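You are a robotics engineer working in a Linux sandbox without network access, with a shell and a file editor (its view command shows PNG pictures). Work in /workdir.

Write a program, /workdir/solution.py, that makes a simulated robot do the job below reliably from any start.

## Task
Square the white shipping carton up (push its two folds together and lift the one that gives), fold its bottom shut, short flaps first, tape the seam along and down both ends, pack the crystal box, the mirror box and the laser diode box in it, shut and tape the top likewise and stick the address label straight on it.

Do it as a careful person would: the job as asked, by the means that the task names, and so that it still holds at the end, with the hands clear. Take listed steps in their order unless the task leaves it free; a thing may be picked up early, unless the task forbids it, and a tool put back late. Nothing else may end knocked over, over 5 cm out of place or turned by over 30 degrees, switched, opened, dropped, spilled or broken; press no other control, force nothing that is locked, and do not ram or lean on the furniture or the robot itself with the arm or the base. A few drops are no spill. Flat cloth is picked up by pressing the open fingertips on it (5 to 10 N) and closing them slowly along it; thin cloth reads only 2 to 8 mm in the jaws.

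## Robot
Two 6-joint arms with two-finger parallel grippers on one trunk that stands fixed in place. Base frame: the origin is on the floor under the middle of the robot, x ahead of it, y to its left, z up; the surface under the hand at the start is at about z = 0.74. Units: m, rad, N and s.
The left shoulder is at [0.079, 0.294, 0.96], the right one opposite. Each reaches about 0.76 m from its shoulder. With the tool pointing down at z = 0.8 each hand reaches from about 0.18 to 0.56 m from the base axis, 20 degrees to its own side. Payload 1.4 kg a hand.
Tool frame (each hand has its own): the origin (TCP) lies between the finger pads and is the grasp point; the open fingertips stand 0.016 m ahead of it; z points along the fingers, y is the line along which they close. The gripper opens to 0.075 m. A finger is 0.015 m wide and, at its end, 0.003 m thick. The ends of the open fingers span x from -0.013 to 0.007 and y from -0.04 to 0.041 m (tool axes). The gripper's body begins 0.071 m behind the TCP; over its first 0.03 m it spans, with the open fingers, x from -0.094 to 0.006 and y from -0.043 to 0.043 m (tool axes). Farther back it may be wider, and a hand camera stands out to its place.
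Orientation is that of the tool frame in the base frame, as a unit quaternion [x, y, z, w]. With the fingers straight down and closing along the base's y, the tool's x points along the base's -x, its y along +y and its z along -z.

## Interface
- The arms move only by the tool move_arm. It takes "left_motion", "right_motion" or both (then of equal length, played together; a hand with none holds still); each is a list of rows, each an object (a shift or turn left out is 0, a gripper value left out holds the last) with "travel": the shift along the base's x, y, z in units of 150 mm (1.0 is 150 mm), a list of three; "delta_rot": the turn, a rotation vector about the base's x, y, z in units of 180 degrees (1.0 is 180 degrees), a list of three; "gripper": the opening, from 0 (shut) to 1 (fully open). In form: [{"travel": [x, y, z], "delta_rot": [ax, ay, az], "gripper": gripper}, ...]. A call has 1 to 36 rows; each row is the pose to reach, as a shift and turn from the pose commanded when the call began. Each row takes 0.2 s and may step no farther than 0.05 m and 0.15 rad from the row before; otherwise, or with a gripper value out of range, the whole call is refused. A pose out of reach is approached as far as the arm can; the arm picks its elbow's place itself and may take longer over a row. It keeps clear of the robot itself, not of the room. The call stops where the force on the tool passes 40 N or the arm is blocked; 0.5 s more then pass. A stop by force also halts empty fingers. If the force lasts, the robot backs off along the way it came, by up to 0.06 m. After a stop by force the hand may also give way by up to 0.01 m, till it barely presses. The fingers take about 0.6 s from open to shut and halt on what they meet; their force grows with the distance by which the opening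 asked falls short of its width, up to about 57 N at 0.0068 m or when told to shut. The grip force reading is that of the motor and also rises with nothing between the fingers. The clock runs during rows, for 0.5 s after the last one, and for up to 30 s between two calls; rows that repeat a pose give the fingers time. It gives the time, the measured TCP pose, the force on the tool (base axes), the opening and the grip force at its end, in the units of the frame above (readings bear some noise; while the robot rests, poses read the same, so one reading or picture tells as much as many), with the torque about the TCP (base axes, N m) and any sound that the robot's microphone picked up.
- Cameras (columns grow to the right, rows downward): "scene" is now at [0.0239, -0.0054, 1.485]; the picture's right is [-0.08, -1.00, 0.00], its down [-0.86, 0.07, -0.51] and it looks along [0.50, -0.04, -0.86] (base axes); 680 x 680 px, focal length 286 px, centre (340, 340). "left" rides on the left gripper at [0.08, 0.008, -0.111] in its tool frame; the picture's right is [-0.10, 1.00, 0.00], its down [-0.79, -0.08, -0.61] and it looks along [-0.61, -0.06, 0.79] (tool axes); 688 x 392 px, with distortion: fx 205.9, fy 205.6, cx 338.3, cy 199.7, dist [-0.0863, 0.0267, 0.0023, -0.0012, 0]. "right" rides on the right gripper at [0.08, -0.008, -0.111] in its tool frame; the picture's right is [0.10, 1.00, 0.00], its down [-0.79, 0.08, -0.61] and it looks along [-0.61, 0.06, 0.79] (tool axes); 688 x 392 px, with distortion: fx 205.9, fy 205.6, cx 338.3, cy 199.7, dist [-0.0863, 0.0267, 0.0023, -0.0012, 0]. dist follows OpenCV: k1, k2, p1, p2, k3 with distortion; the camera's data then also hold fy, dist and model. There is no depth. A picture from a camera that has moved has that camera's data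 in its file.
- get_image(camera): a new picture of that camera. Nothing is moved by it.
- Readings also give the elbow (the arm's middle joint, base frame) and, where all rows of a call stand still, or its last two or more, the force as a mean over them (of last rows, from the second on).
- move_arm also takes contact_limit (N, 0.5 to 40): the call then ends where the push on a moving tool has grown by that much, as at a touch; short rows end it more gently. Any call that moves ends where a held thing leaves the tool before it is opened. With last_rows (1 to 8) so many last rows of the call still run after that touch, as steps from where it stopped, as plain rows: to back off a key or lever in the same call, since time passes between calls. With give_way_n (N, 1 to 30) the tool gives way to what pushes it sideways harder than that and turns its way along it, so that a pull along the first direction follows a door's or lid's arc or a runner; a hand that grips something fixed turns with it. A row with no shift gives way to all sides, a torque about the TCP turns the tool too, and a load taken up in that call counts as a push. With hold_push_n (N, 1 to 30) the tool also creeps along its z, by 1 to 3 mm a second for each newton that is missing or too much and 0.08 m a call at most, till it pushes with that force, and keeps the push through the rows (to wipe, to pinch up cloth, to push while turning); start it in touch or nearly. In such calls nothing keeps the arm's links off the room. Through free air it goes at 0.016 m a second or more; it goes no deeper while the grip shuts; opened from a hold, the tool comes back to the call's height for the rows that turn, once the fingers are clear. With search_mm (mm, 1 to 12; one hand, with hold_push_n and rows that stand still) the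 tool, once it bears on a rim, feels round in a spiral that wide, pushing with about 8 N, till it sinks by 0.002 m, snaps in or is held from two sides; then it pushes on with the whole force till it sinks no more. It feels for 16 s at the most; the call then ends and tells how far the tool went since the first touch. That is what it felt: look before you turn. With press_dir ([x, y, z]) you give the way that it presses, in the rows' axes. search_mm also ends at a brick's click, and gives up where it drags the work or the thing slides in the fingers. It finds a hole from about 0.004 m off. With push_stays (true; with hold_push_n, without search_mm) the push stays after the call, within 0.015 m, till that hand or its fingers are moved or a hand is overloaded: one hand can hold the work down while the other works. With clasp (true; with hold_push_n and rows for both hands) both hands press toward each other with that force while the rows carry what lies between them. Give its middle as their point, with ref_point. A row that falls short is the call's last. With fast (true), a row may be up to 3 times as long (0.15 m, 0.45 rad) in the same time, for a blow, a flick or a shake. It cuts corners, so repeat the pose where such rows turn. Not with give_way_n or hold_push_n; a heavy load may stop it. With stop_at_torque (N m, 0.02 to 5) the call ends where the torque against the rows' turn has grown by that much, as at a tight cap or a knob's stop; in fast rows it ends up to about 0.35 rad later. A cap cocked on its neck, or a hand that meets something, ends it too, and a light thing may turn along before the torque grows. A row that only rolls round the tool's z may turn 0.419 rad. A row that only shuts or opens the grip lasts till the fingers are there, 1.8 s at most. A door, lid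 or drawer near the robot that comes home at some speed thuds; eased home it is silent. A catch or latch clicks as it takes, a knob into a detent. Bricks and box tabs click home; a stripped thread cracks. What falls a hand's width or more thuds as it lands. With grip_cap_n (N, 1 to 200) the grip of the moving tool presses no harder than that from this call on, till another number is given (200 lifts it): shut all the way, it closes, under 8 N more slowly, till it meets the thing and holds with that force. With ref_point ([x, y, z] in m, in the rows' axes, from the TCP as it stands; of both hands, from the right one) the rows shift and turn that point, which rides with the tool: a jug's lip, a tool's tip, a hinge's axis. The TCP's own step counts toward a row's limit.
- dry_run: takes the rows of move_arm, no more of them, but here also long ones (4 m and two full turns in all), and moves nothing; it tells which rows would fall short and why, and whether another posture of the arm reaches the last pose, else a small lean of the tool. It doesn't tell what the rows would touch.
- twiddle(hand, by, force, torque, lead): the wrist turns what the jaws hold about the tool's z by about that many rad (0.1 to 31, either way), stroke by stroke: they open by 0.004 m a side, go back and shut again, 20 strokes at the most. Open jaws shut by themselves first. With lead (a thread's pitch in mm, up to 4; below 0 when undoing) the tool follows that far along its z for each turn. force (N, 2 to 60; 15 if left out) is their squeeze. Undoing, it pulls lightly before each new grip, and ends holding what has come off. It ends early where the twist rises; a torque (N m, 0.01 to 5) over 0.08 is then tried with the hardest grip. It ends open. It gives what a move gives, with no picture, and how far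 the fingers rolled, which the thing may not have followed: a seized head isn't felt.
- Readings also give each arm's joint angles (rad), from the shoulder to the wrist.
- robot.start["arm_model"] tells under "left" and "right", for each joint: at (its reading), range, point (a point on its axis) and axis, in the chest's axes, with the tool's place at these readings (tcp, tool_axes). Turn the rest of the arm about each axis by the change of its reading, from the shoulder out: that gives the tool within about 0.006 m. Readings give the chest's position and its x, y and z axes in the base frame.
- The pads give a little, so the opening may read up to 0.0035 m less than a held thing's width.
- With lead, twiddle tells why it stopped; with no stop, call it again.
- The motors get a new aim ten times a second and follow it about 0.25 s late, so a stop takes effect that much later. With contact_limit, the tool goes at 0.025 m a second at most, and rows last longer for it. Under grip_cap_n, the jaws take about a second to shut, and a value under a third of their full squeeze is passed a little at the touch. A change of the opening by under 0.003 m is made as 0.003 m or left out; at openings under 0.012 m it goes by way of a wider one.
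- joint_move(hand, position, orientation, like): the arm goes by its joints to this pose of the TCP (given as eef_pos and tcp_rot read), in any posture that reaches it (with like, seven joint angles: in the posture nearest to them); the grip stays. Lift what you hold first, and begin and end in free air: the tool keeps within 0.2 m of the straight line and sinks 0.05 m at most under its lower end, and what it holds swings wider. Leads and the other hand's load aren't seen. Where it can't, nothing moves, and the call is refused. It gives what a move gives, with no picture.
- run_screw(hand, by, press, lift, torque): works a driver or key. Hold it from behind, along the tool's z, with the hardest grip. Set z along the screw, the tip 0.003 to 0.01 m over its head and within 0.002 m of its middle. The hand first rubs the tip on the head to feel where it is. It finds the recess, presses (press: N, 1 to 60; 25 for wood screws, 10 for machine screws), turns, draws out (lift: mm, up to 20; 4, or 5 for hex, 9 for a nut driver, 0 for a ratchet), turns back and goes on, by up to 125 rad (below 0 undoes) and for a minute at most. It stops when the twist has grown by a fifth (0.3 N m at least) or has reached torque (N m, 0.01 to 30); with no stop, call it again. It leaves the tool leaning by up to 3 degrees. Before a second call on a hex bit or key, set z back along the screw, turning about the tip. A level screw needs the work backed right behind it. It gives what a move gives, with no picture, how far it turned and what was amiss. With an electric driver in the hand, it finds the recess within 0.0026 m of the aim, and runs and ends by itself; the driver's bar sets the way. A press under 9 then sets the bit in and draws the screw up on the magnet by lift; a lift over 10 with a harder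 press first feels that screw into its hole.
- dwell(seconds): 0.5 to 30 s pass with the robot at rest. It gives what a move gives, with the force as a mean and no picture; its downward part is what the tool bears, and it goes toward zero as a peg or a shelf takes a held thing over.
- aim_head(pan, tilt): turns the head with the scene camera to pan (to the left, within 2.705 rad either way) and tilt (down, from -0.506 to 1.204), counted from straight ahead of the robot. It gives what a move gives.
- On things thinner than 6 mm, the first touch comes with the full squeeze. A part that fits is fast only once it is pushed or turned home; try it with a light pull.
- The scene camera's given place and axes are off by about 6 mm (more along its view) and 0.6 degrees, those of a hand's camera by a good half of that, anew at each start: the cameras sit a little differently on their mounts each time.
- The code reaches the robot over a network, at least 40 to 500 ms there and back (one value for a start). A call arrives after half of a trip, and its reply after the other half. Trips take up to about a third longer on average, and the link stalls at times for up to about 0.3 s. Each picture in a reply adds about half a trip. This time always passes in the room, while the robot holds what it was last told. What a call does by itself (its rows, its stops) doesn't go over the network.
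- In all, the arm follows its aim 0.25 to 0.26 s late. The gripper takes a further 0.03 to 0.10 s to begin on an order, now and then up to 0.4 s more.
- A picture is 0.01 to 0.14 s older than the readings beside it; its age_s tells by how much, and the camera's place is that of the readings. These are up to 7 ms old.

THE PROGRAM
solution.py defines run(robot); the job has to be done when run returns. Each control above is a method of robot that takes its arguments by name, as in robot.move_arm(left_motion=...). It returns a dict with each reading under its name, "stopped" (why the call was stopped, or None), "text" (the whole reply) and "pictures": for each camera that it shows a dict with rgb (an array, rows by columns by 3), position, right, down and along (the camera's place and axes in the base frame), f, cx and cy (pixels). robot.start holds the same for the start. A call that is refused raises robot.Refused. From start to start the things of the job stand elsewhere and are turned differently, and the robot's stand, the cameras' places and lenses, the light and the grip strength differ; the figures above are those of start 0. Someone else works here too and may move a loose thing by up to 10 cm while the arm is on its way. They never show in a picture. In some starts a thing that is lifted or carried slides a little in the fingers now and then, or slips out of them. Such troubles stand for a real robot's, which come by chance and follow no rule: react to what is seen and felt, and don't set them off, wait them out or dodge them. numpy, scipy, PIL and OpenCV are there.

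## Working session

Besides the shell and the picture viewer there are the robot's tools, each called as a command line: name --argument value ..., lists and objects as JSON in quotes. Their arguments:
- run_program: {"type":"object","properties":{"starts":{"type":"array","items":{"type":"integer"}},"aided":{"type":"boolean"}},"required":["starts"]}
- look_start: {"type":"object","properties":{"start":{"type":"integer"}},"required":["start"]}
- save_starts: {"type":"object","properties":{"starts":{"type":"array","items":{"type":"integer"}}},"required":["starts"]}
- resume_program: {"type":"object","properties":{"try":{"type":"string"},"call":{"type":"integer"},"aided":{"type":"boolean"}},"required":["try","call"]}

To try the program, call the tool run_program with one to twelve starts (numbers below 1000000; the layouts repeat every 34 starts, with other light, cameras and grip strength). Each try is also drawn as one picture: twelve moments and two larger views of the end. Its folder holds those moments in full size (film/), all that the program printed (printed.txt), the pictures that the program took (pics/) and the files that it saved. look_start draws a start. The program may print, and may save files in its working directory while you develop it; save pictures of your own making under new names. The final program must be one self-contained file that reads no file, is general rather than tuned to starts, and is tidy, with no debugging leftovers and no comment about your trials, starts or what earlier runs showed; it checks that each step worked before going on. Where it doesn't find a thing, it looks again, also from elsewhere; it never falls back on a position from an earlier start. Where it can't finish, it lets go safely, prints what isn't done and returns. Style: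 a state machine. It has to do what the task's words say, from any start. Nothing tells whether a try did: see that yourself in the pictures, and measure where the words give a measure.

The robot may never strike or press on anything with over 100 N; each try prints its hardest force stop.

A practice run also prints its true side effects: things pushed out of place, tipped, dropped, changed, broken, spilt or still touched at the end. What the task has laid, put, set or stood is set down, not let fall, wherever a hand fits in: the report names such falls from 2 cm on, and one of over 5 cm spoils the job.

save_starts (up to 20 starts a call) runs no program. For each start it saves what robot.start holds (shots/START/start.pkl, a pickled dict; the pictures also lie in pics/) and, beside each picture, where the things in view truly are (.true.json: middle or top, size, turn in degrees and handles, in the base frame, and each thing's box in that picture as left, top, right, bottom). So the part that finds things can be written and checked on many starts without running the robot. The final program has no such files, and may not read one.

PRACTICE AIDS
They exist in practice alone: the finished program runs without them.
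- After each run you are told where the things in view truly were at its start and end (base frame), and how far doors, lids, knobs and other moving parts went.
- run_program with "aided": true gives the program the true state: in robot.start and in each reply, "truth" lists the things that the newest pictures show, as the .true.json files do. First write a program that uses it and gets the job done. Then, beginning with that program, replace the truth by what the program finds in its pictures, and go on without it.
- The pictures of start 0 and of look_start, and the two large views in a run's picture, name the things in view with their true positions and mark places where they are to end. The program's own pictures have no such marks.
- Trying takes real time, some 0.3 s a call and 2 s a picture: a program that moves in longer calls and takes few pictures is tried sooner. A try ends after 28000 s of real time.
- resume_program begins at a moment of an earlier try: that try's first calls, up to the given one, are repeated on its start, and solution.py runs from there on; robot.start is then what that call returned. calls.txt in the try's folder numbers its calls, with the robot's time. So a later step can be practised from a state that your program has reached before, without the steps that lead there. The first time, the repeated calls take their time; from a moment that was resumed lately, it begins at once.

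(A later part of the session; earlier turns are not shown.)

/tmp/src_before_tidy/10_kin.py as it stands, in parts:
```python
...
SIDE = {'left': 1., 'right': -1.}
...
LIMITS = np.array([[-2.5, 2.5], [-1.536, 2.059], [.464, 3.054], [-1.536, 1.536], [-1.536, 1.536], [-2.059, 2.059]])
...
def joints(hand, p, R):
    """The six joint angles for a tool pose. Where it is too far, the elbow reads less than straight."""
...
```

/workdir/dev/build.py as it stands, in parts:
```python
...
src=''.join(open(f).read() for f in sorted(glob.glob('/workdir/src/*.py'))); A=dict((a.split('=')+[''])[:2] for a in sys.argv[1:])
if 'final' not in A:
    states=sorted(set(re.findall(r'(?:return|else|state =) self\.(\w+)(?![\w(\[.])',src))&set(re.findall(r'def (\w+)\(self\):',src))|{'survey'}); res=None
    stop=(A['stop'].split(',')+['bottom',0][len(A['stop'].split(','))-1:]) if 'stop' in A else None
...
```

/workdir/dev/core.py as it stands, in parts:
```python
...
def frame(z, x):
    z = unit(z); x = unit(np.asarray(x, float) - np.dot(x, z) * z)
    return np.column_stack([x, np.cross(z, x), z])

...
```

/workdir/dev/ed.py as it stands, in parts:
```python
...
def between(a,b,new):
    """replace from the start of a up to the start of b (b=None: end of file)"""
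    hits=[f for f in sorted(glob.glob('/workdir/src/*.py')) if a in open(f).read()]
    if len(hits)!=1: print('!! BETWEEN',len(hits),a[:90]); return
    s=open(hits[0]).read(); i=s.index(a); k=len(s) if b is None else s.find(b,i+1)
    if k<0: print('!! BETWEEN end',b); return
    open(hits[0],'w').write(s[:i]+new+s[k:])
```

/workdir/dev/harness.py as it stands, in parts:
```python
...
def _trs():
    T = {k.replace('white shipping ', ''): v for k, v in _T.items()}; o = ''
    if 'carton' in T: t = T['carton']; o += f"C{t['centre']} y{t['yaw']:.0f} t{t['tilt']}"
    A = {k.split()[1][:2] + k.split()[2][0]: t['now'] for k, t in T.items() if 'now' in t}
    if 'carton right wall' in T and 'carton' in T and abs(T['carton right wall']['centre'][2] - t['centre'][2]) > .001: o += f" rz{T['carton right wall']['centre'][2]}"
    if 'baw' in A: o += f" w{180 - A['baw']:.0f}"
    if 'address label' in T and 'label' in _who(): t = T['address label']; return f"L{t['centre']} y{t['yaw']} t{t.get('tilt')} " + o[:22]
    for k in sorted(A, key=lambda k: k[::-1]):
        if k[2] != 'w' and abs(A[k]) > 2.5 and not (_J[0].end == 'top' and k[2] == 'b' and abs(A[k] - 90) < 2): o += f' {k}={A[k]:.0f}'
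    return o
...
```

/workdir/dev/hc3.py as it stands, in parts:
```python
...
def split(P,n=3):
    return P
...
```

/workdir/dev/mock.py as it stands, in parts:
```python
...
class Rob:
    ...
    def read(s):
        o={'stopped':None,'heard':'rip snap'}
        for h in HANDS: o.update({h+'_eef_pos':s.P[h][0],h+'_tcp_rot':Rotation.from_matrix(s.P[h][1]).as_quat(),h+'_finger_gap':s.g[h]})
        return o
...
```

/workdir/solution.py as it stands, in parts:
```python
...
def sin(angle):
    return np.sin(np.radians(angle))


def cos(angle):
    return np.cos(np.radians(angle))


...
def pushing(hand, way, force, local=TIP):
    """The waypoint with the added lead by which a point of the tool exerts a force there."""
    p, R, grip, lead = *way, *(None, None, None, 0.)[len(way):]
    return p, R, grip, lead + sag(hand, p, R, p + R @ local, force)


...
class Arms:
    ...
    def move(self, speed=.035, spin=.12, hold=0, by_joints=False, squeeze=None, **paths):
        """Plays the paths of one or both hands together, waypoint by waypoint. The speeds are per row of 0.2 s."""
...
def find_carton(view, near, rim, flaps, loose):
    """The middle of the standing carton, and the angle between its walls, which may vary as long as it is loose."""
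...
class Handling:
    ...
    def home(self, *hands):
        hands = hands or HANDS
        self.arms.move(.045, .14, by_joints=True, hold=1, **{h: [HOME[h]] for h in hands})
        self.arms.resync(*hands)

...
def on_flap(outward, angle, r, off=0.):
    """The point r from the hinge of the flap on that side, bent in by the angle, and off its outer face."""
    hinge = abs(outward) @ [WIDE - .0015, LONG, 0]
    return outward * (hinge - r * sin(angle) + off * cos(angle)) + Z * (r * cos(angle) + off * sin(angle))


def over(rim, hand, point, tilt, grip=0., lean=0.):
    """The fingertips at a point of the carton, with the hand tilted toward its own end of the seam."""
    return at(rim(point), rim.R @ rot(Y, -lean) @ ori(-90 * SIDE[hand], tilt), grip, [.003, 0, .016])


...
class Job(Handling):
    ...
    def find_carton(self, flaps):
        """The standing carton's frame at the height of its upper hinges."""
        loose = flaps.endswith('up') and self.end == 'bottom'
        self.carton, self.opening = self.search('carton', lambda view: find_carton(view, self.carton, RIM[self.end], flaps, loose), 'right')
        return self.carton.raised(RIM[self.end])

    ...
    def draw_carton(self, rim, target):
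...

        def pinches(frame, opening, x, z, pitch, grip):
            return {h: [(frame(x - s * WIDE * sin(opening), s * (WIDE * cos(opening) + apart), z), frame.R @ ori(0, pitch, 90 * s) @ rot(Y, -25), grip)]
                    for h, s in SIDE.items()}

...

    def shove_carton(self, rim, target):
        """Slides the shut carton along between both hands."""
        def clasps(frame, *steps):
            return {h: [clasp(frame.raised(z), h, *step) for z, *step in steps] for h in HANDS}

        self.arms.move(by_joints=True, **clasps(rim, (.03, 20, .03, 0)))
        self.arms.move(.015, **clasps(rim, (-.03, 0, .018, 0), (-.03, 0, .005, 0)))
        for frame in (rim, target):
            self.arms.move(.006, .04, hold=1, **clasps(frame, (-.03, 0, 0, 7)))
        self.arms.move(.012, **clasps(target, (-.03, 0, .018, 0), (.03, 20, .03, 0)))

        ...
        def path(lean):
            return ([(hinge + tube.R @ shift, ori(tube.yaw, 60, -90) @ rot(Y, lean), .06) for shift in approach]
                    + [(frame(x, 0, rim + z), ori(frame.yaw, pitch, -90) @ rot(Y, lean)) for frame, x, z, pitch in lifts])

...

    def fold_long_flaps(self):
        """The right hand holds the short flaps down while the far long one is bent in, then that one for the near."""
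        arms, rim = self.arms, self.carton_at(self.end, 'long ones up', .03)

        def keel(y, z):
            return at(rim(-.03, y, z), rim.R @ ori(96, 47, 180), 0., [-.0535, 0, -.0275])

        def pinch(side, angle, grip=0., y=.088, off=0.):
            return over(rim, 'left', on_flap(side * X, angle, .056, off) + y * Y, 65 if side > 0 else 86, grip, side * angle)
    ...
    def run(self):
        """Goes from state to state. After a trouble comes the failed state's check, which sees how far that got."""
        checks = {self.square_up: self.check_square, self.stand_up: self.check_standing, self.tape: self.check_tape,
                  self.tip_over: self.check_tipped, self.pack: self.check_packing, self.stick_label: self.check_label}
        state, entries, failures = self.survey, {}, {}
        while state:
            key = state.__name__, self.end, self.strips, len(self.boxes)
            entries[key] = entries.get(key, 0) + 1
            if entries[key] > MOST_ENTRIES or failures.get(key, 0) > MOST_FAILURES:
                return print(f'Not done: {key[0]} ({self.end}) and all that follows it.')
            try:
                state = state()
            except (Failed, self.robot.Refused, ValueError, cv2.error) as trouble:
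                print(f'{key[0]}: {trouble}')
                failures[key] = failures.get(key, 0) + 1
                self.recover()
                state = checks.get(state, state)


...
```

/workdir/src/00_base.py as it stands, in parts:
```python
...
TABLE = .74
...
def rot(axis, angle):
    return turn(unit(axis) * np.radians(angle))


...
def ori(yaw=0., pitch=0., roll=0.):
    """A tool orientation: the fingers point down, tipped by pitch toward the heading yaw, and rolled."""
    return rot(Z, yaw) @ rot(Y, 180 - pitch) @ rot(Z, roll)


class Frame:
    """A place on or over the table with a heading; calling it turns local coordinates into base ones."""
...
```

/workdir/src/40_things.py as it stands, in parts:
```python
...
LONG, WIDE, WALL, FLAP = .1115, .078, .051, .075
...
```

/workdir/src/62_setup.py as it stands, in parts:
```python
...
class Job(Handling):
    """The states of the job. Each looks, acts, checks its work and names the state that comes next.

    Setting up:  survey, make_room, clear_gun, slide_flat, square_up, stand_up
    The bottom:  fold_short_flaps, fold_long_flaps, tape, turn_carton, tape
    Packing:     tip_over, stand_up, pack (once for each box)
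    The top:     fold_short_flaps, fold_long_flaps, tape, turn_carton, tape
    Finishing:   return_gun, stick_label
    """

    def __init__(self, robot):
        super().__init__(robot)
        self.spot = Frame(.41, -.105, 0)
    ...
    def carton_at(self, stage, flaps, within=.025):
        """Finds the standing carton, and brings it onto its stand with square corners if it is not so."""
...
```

```bash
cd /workdir; grep -v "ODD\|STOP" runs/169*/log.txt | sed 's/fold_short_flaps//' | cut -c1-220 | head -24
```

```text
==  top call 417 t 844 | 
  ? find_carton 0.103 up False ('(0.429,-0.162,0.1)', 90.0) T(0.273,-0.161,180.0)
  419 [847] :1500 l e[0,4,0] a0 F[0,-1,-1] g44 m36 r e[0,0,0] a0 F[0,0,0] g0 m5   | C[0.35, -0.161, 0.792] y90 t90 w90 bat=2.8 rit=-1.2 frt=-1.1
  420 [849] :1501 l e[-1,2,1] a0 F[0,-1,-1] g44 m40 r e[0,-1,-3] a0 F[0,0,0] g0 m26   | C[0.35, -0.161, 0.792] y90 t90 w90 bat=2.8 rit=-1.2 frt=-1.1
  421 [850] :1504 l e[0,4,2] a0 F[0,-3,-1] g45 m37 r e[0,0,-1] a1 F[0,2,0] g0 m27   | C[0.351, -0.161, 0.792] y90 t90 w90 bat=2.8 rit=2.5 frt=-1.1
  423 [852] :1504 l e[1,9,3] a1 F[0,-6,-3] g45 m30 r e[1,-1,0] a0 F[0,4,0] g0 m27   | C[0.352, -0.161, 0.792] y90 t90 w90 bat=2.8 rit=2.5 frt=-1.1
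  425 [854] :1504 l e[1,20,4] a3 F[0,-7,-5] g45 m21 LAG47 r e[1,-1,0] a0 F[0,4,0] g0 m27   | C[0.352, -0.161, 0.792] y90 t90 w90 bat=2.8 rit=2.5 frt=-1.1
  427 [855] :1504 l e[2,30,-3] a5 F[0,-7,-5] g45 m13 LAG47 r e[1,-4,-1] a0 F[0,5,0] g0 m27   | C[0.352, -0.165, 0.792] y90 t90 w90 bat=2.8 rit=2.5 frt=-1.1
  429 [856] :1504 l e[0,38,-10] a8 F[-1,-6,-4] g45 m6 r e[2,-6,-2] a1 F[0,4,0] g0 m27   | C[0.352, -0.168, 0.792] y90 t90 w90 bat=2.8 rit=2.5 frt=-1.1
  431 [858] :1504 l e[-2,44,-15] a9 F[-1,-5,-4] g45 m2 r e[3,-8,-5] a2 F[0,3,0] g0 m27   | C[0.352, -0.169, 0.792] y90 t90 w90 bat=2.8 rit=1.7 frt=-1.1
  433 [860] :1504 l e[-3,45,-4] a9 F[0,-4,-7] g45 m3 r e[3,-8,-4] a2 F[0,3,0] g0 m27   | C[0.352, -0.169, 0.792] y90 t90 w90 bat=2.8 rit=1.4 frt=-1.1
!!  Failed('a short flap does not go down')
  435 [861] ease_off:938<recover:1849 r e[0,-1,0] a0 F[0,0,0] g0 m27   | C[0.352, -0.169, 0.792] y90 t90 w90 bat=2.8 rit=1.3 frt=-1.1
  436 [862] ease_off:941<recover:1849 r e[1,-4,-2] a1 F[0,1,0] g12 m27   | C[0.352, -0.169, 0.792] y90 t90 w90 bat=2.8 rit=1.3 frt=-1.1
  437 [864] ease_off:943<recover:1849 r e[0,1,-3] a1 F[0,-1,1] g12 m3   | C[0.352, -0.17, 0.792] y90 t90 w90 bat=2.8 rit=1.2 frt=-1.1
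  438 [867] home:888<recover:1849 r e[1,0,-2] a0 F[0,0,1] g12 m10   | C[0.347, -0.18, 0.792] y87 t90 w90 bat=2.8 rit=-0.7 frt=-1.1
  439 [868] ease_off:938<recover:1849 l e[1,2,0] a0 F[0,0,0] g44 m7   | C[0.347, -0.18, 0.792] y87 t90 w90 bat=2.8 rit=-0.9 frt=-1.1
  440 [870] ease_off:941<recover:1849 l e[1,2,0] a0 F[0,0,0] g56 m7   | C[0.347, -0.18, 0.792] y87 t90 w90 bat=2.8 rit=-0.9 frt=-1.1
  441 [872] ease_off:943<recover:1849 l e[-1,2,-6] a6 F[0,0,1] g56 m-14   | C[0.347, -0.18, 0.792] y87 t90 w90 bat=2.8 rit=-0.9 frt=-1.1
  442 [875] home:888<recover:1849 l e[1,3,0] a1 F[0,0,0] g56 m9   | C[0.347, -0.18, 0.792] y87 t90 w90 bat=2.8 rit=-0.9 frt=-1.1
==  top call 442 t 875 | C[0.347, -0.18, 0.792] y87 t90 w90 bat=2.8 rit=-0.9 frt=-1.1
  ? find_carton 0.103 up False ('(0.425,-0.182,-2.6)', 90.0) T(0.271,-0.176,177.0)
  444 [880] draw_carton:1377<carton_at:1363 l e[-3,4,-1] a1 F[0,-1,0] g60 m32 r e[-3,-2,0] a1 F[0,0,0] g60 m36   | C[0.347, -0.18, 0.792] y87 t90 w90 bat=2.8 rit=-0.9 frt=-1.1
  445 [881] draw_carton:1378<carton_at:1363 l e[-1,1,3] a1 F[0,0,-1] g60 m35 r e[-1,0,1] a0 F[0,0,-1] g60 m37   | C[0.347, -0.18, 0.792] y87 t90 w90 bat=2.8 rit=-0.9 frt=-1.1
```

```bash
cd /workdir; python3 - <<'E'
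exec(open('/workdir/dev/lib.py').read())
np.set_printoptions(precision=0,suppress=True)
for name,rim,x0,y0 in (('bottom',.175,.415,-.09),('bottom far',.175,.46,-.09),('pack',.103,.395,-.07),('top',.103,.43,-.14),('top far',.103,.48,-.1)):
    f=Frame(x0,y0,0,TABLE+rim)
    for h,s in SIDE.items():
        o=[]
        for z,pitch,tilt in ((.12,18,-25),(.06,11,-25),(.06,0,-25),(.06,-12,-25),(.06,-12,-35),(.12,0,-25)):
            q=joints(h,f(-s*WIDE,s*.03,z),f.R@ori(0,pitch,90*s)@rot(Y,tilt)); m=np.minimum(q-LIMITS[:,0],LIMITS[:,1]-q); o.append(f'{z},{pitch},{tilt}: {np.degrees(m.min()):.0f}(j{m.argmin()})')
        print(name,h,' | '.join(o))
E
```

```text
bottom left 0.12,18,-25: 30(j3) | 0.06,11,-25: 37(j3) | 0.06,0,-25: 25(j3) | 0.06,-12,-25: 11(j3) | 0.06,-12,-35: 27(j3) | 0.12,0,-25: 8(j3)
bottom right 0.12,18,-25: 23(j3) | 0.06,11,-25: 26(j3) | 0.06,0,-25: 5(j3) | 0.06,-12,-25: -15(j2) | 0.06,-12,-35: -11(j3) | 0.12,0,-25: -11(j2)
bottom far left 0.12,18,-25: 27(j3) | 0.06,11,-25: 33(j3) | 0.06,0,-25: 18(j3) | 0.06,-12,-25: -4(j2) | 0.06,-12,-35: 18(j3) | 0.12,0,-25: -5(j2)
bottom far right 0.12,18,-25: 14(j3) | 0.06,11,-25: 17(j3) | 0.06,0,-25: -13(j2) | 0.06,-12,-25: -38(j2) | 0.06,-12,-35: -30(j2) | 0.12,0,-25: -31(j2)
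pack left 0.12,18,-25: 49(j3) | 0.06,11,-25: 55(j3) | 0.06,0,-25: 45(j3) | 0.06,-12,-25: 33(j3) | 0.06,-12,-35: 46(j3) | 0.12,0,-25: 32(j3)
pack right 0.12,18,-25: 42(j3) | 0.06,11,-25: 45(j3) | 0.06,0,-25: 27(j3) | 0.06,-12,-25: 5(j3) | 0.06,-12,-35: 13(j3) | 0.12,0,-25: 13(j3)
top left 0.12,18,-25: 41(j3) | 0.06,11,-25: 47(j3) | 0.06,0,-25: 34(j3) | 0.06,-12,-25: 17(j2) | 0.06,-12,-35: 38(j3) | 0.12,0,-25: 19(j2)
top right 0.12,18,-25: 37(j3) | 0.06,11,-25: 39(j3) | 0.06,0,-25: 19(j3) | 0.06,-12,-25: -9(j3) | 0.06,-12,-35: -3(j3) | 0.12,0,-25: 4(j3)
top far left 0.12,18,-25: 42(j3) | 0.06,11,-25: 46(j3) | 0.06,0,-25: 31(j3) | 0.06,-12,-25: 6(j2) | 0.06,-12,-35: 30(j3) | 0.12,0,-25: 15(j2)
top far right 0.12,18,-25: 31(j3) | 0.06,11,-25: 30(j3) | 0.06,0,-25: -5(j2) | 0.06,-12,-25: -31(j2) | 0.06,-12,-35: -24(j2) | 0.12,0,-25: -19(j2)
```

```bash
cd /workdir; cat > /tmp/e.py <<'E'
import sys; sys.path.insert(0,'dev'); from ed import *
between("        def pinches(frame, opening, x, z, pitch, grip):","    def shove_carton(",'''        def pinches(frame, opening, x, z, grip):
            """The far flap is held nearly upright: bent inward, it would stay in the short flaps' way."""
            return {h: [(frame(x - s * WIDE * sin(opening) + ahead, s * (WIDE * cos(opening) + apart), z),
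                         frame.R @ ori(0, np.interp(z, (.06, .12), (pitch, 18)), 90 * s) @ rot(Y, -25), grip)]
                    for h, s, pitch, ahead in (('left', 1, 11, 0), ('right', -1, 4, .007))}

        arms = self.arms
        arms.move(by_joints=True, **pinches(rim, self.opening, -.008, .12, .06))
        arms.move(.015, **pinches(rim, self.opening, -.005, .06, .06))
        arms.move(hold=1, **pinches(rim, self.opening, -.005, .06, .02))
        arms.move(hold=4, squeeze=20, **pinches(rim, self.opening, -.005, .06, 0.))
        arms.move(.006, .04, hold=2, **pinches(target, opening, -.005, .06, 0.))
        arms.move(hold=3, squeeze=200, **pinches(target, opening, -.005, .06, .05))
        arms.move(.02, **pinches(target, opening, -.008, .12, .05))

''')
sub('''    def fold_long_flaps(self):''','''    def spread_flaps(self):
        """Bends the long flaps outward a little, so that their edges are clear of the short ones."""
        rim = self.find_carton('up')

        def inside(angle, off, height=0., force=0.):
            return {h: [pushing(h, over(rim, h, on_flap(-s * X, angle, .055, off) + height * Z, 35, lean=12), -s * force * rim.R[:, 0])]
                    for h, s in SIDE.items()}

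        self.arms.move(by_joints=True, **inside(0, -.025, .07))
        self.arms.move(.015, **inside(0, -.025))
        self.arms.move(.008, hold=2, **inside(-18, -.004, force=3))
        self.arms.move(.012, **inside(0, -.025))
        self.arms.move(.02, **inside(0, -.025, .07))
        self.home()
        return self.fold_short_flaps

    def fold_long_flaps(self):''')
sub("self.stick_label: self.check_label}","self.stick_label: self.check_label,\n                  self.fold_short_flaps: self.spread_flaps}")
sub("After a trouble comes the failed state's check, which sees how far that got.","After a trouble comes the failed state's check or remedy, or that state again.")
E
python3 /tmp/e.py; sed -i "s/^if 'final' not in A:/if 'final' not in A:\n    src=src.replace('\\\\x00','')/" /dev/null; sed -i "s/|{'survey'}); res=None/|{'survey','spread_flaps'}); res=None/" dev/build.py; python3 dev/build.py resume=168_start220:fold_short_flaps:1 stop=tape,top;  sed -i 's/if k\[2\] != .w. and abs(A\[k\]) > 2.5/if k[2] != "w" and abs(A[k]) > .3/; s/{k}={A\[k\]:.0f}/{k}={A[k]:.1f}/' solution.py
```

```text
resume 168_start220 call 417sed: couldn't edit /dev/null: not a regular file
```

resume_program --try "167_start220" --call 456 --aided true

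```text
start 220: the program ran to its end; ended at 1041 s after 106 calls; force stops 0; side effects: none; picture: runs/170_start220/film.png
truly, at the start (base frame, m): white shipping carton middle [0.522, -0.137, 0.742], turned -89.0 degrees; crystal box middle [0.357, -0.049, 0.757], turned 149.0 degrees; white shipping carton inside top [0.478, -0.137, 0.818], turned -89.0 degrees; mirror box middle [0.458, 0.1, 0.757], turned -125.0 degrees; laser diode box middle [0.444, 0.243, 0.755], turned 61.0 degrees; address label middle [0.59, 0.167, 0.815], turned -90.0 degrees; white shipping carton left bottom flap middle [0.437, -0.103, 0.748], turned to 0.0 degrees (shut 90.0, open 0.0); white shipping carton front bottom flap middle [0.433, -0.138, 0.742], turned to 0.0 degrees (shut 90.0, open 0.0); white shipping carton back bottom flap middle [0.435, -0.288, 0.751], turned to 0.0 degrees (shut 90.0, open 0.0); white shipping carton left wall middle [0.522, -0.101, 0.748], turned to 2.0 degrees (shut 90.0, open 0.0); label feeder middle [0.616, 0.167, 0.777], turned -90.0 degrees; white shipping carton back wall middle [0.524, -0.286, 0.751], turned to 178.0 degrees (shut 90.0, open 0.0); white shipping carton left top flap middle [0.607, -0.1, 0.748], turned to 0.0 degrees (shut 90.0, open 0.0); white shipping carton front top flap middle [0.611, -0.135, 0.742], turned to 0.0 degrees (shut 90.0, open 0.0); white shipping carton back top flap middle [0.613, -0.285, 0.751], turned to 0.0 degrees (shut 90.0, open 0.0)
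truly, at the end (base frame, m): white shipping carton middle [0.353, -0.143, 0.792], turned 90.0 degrees; crystal box middle [0.468, -0.114, 0.764], turned -5.0 degrees; white shipping carton inside top [0.43, -0.144, 0.748], turned 90.0 degrees; mirror box middle [0.415, -0.2, 0.765], turned -90.0 degrees; laser diode box middle [0.405, -0.137, 0.76], turned 2.0 degrees; address label middle [0.59, 0.167, 0.815], turned -90.0 degrees; red tape gun middle [0.378, -0.561, 0.769], turned -110.0 degrees; white shipping carton left wall middle [0.43, -0.256, 0.792], turned to 90.1 degrees (shut 90.0, open 0.0); white shipping carton left top flap middle [0.43, -0.218, 0.841], turned to 87.1 degrees (shut 90.0, open 0.0); white shipping carton front top flap middle [0.378, -0.144, 0.872], turned to 41.6 degrees (shut 90.0, open 0.0); white shipping carton left bottom flap middle [0.43, -0.217, 0.745], turned to 89.7 degrees (shut 90.0, open 0.0); white shipping carton right wall middle [0.43, -0.032, 0.792], turned to 90.1 degrees (shut 90.0, open 0.0); white shipping carton back top flap middle [0.477, -0.144, 0.867], turned to 50.3 degrees (shut 90.0, open 0.0)
truly, parts that move: white shipping carton left bottom flap turns from 90 (shut) to 0 (open) degrees: 0 at the start, 0 to 89.8 on the way, 89.7 at the end; white shipping carton front bottom flap turns from 90 (shut) to 0 (open) degrees: 0 at the start, 0 to 0 on the way, 0 at the end; white shipping carton back bottom flap turns from 90 (shut) to 0 (open) degrees: 0 at the start, 0 to 90.1 on the way, 90 at the end; white shipping carton left wall turns from 90 (shut) to 0 (open) degrees: 2 at the start, 2 to 90.1 on the way, 90.1 at the end; white shipping carton back wall turns from 90 (shut) to 0 (open) degrees: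 178 at the start, 89.9 to 178 on the way, 89.9 at the end; white shipping carton left top flap turns from 90 (shut) to 0 (open) degrees: 0 at the start, 0 to 101.4 on the way, 87.1 at the end; white shipping carton front top flap turns from 90 (shut) to 0 (open) degrees: 0 at the start, -14.4 to 83.1 on the way, 41.6 at the end; white shipping carton back top flap turns from 90 (shut) to 0 (open) degrees: 0 at the start, -21.1 to 90.3 on the way, 50.3 at the end
fold_short_flaps: a short flap does not go down
```

```bash
cd /workdir; grep -v "ODD\|STOP" runs/170*/log.txt | sed 's/fold_short_flaps//' | cut -c1-200 | grep -A26 "== spread"
```

```text
== spread_flaps top call 435 t 874 | C[0.351, -0.181, 0.792] y90 t90 w90 bat=2.8 rit=-0.8 frt=-1.1
  ? find_carton 0.103 up False ('(0.430,-0.182,-0.4)', 90.0) T(0.274,-0.181,180.0)
  437 [879] spread_flaps:1522 l e[-3,3,-1] a0 F[0,-1,0] g0 m12 r e[-1,-2,1] a0 F[0,1,-1] g0 m26   | C[0.351, -0.181, 0.792] y90 t90 w90 bat=2.8 rit=-0.8 frt=-1.1
  438 [881] spread_flaps:1523 l e[0,1,2] a0 F[0,0,-1] g0 m33 r e[1,-1,3] a0 F[0,0,-1] g0 m37   | C[0.351, -0.181, 0.792] y90 t90 w90 bat=2.8 rit=-0.8 frt=-1.1
  439 [884] spread_flaps:1524 l e[3,1,1] a1 F[-3,0,0] g0 m44 r e[4,1,2] a1 F[3,0,0] g0 m36   | C[0.348, -0.181, 0.792] y91 t90 w90 bat=-21.1 rit=-0.8 frt=-14.4
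  440 [886] spread_flaps:1525 l e[-2,1,1] a0 F[0,0,0] g0 m33 r e[3,-2,-2] a0 F[-1,0,1] g0 m37   | C[0.348, -0.181, 0.792] y91 t90 w90 bat=-3.0 rit=-0.8 frt=-1.5
  441 [887] spread_flaps:1526 l e[-1,2,4] a0 F[0,-1,-1] g0 m12 r e[1,-2,-6] a0 F[-1,0,2] g0 m26   | C[0.348, -0.181, 0.792] y91 t90 w90 bat=-3.0 rit=-0.8 frt=-1.5
  442 [891] home:888<spread_flaps:1527 l e[3,0,0] a0 F[0,0,0] g0 m9 r e[2,-2,0] a0 F[0,0,0] g0 m10   | C[0.348, -0.181, 0.792] y91 t90 w90 bat=-3.0 rit=-0.8 frt=-1.5
==  top call 442 t 891 | C[0.348, -0.181, 0.792] y91 t90 w90 bat=-3.0 rit=-0.8 frt=-1.5
  ? find_carton 0.103 up False ('(0.428,-0.180,1.2)', 90.0) T(0.272,-0.182,181.0)
  444 [896] draw_carton:1379<carton_at:1363 l e[-2,2,1] a0 F[0,0,-1] g60 m30 r e[0,-2,2] a1 F[0,0,-1] g60 m33   | C[0.348, -0.181, 0.792] y91 t90 w90 bat=-3.0 rit=-0.8 frt=-1.5
  445 [898] draw_carton:1380<carton_at:1363 l e[-2,0,4] a0 F[1,0,-1] g60 m34 r e[0,1,1] a0 F[0,0,0] g60 m21   | C[0.348, -0.181, 0.792] y91 t90 w90 bat=-3.0 rit=-0.8 frt=-1.5
  446 [899] draw_carton:1381<carton_at:1363 l e[-1,0,4] a0 F[0,0,-1] g20 m34 r e[1,0,1] a0 F[0,0,0] g20 m21   | C[0.347, -0.181, 0.792] y91 t90 w90 bat=-3.0 rit=-0.8 frt=-1.7
  447 [901] draw_carton:1382<carton_at:1363 l e[-1,0,3] a0 F[0,0,-1] g3 m34 r e[-2,0,0] a1 F[0,0,0] g3 m21   | C[0.353, -0.181, 0.792] y91 t89 rz0.794 w90 bat=2.5 rit=-0.8 frt=-9.6
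  448 [904] draw_carton:1383<carton_at:1363 l e[-1,-5,3] a1 F[0,0,0] g3 m44 r e[-4,-2,1] a1 F[0,0,-1] g3 m23   | C[0.353, -0.145, 0.792] y90 t89 rz0.794 w90 bat=2.2 rit=-0.8 frt=-9.2
  449 [906] draw_carton:1384<carton_at:1363 l e[-1,-2,-2] a1 F[0,0,1] g50 m44 r e[0,-1,1] a0 F[0,0,0] g50 m23   | C[0.352, -0.145, 0.792] y91 t90 w90 bat=2.2 rit=-0.8 frt=-1.1
  450 [907] draw_carton:1385<carton_at:1363 l e[-1,1,-5] a0 F[0,0,1] g50 m40 r e[-1,-1,-2] a0 F[0,0,0] g50 m35   | C[0.352, -0.145, 0.792] y91 t90 w90 bat=2.2 rit=-0.8 frt=-1.1
  451 [911] home:888<carton_at:1364 l e[1,1,0] a0 F[0,0,0] g50 m9 r e[2,-2,0] a0 F[0,0,0] g50 m10   | C[0.352, -0.145, 0.792] y91 t90 w90 bat=2.2 rit=-0.8 frt=-1.1
  ? find_carton 0.103 up False ('(0.430,-0.145,0.5)', 90.0) T(0.276,-0.146,181.0)
  453 [914] :1502 l e[-1,3,-3] a0 F[0,0,0] g44 m37 r e[-1,-1,0] a1 F[0,0,0] g0 m9   | C[0.352, -0.145, 0.792] y91 t90 w90 bat=2.2 rit=-0.8 frt=-1.1
  454 [916] :1503 l e[-1,2,1] a1 F[0,-1,-1] g44 m42 r e[-1,-2,-3] a0 F[0,1,0] g0 m30   | C[0.352, -0.145, 0.792] y91 t90 w90 bat=2.2 rit=-0.8 frt=-1.1
  455 [917] :1506 l e[-1,-2,2] a1 F[0,-2,-1] g45 m38 r e[0,0,-1] a0 F[0,2,0] g0 m30   | C[0.352, -0.145, 0.792] y91 t90 w90 bat=2.2 rit=8.0 frt=-1.1
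  456 [918] :1506 l e[-1,-3,1] a2 F[0,-4,-1] g45 m34 r e[0,0,0] a1 F[0,4,0] g0 m30   | C[0.352, -0.144, 0.792] y90 t90 w90 bat=2.2 rit=16.3 frt=-1.1
  457 [920] :1506 l e[-1,-4,0] a2 F[0,-4,-2] g45 m28 r e[0,0,0] a1 F[0,4,0] g0 m30   | C[0.352, -0.144, 0.792] y90 t90 w90 bat=2.2 rit=31.1 frt=-1.1
  458 [921] :1506 l e[-1,-1,2] a2 F[0,-3,-4] g45 m22 r e[-1,0,0] a1 F[0,3,0] g0 m30   | C[0.352, -0.144, 0.792] y90 t90 w90 bat=2.2 rit=43.4 frt=-1.1
  459 [922] :1506 l e[-1,-1,2] a1 F[0,-2,-4] g44 m17 r e[0,-1,-1] a1 F[0,2,0] g0 m30   | C[0.352, -0.144, 0.792] y90 t90 w90 bat=2.2 rit=59.1 frt=-1.1
  460 [924] :1506 l e[-1,0,1] a1 F[0,-1,-5] g44 m15 r e[0,-1,-2] a0 F[0,0,0] g0 m30   | C[0.352, -0.144, 0.792] y90 t90 w90 bat=2.2 rit=76.9 frt=-1.1
```

```bash
cd /workdir; cat > /tmp/e.py <<'E'
import sys; sys.path.insert(0,'dev'); from ed import *
sub('''are clear of the short ones."""
        rim = self.find_carton('up')''','''are clear of the short ones."""
        rim = self.carton_at(self.end, 'up', .018)''')
E
python3 /tmp/e.py; python3 dev/build.py; for d in runs/166* runs/169* runs/170*; do rm -rf $d/pics $d/film; done; cat > dev/ends.py <<'E'
"""ends.py RUNPREFIX... : the last scene picture of each try, cropped, and the wall checks"""
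import sys,glob,cv2,numpy as np,os
rows=[]
for d in sorted(sum((glob.glob(f'/workdir/runs/{a}*') for a in sys.argv[1:]),[])):
    if not os.path.isdir(d+'/film'): continue
    a=cv2.imread(sorted(glob.glob(d+'/pics/*scene.png'),key=lambda f:int(f.split('/')[-1].split('_')[0]))[-1])[225:375,190:550]
    rows.append(cv2.putText(cv2.resize(a,None,fx=1.4,fy=1.4,interpolation=cv2.INTER_CUBIC),d.split('start')[-1],(5,20),0,.7,(0,0,255),2))
while len(rows)%3: rows.append(0*rows[0])
cv2.imwrite('/tmp/t.png',np.vstack([np.hstack(rows[i:i+3]) for i in range(0,len(rows),3)]))
E
python3 dev/ends.py 167
```

```text
(no output)
```

View /tmp/t.png

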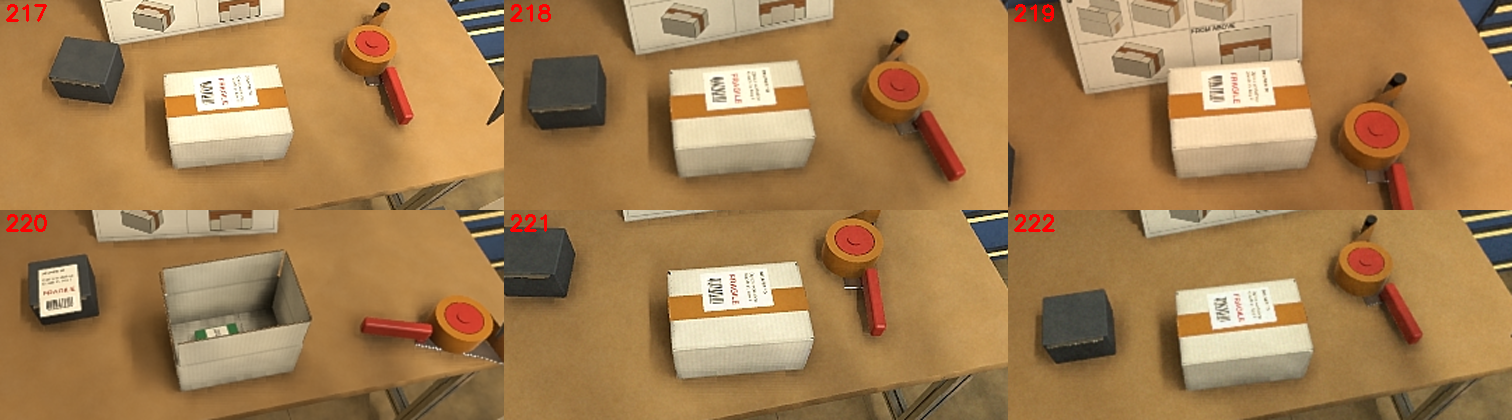

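```bash
cd /workdir && python3 dev/build.py final && python3 dev/unused.py; awk 'length>120' solution.py; wc -l solution.py; ls; ls runs 2>/dev/null | tail -5
```

```text
unused run
undefined set()
1941 solution.py
__pycache__
dev
pics
runs
shots
solution.py
src
start0
tab.py
167_start221
167_start222
168_start220
169_start220
170_start220
```

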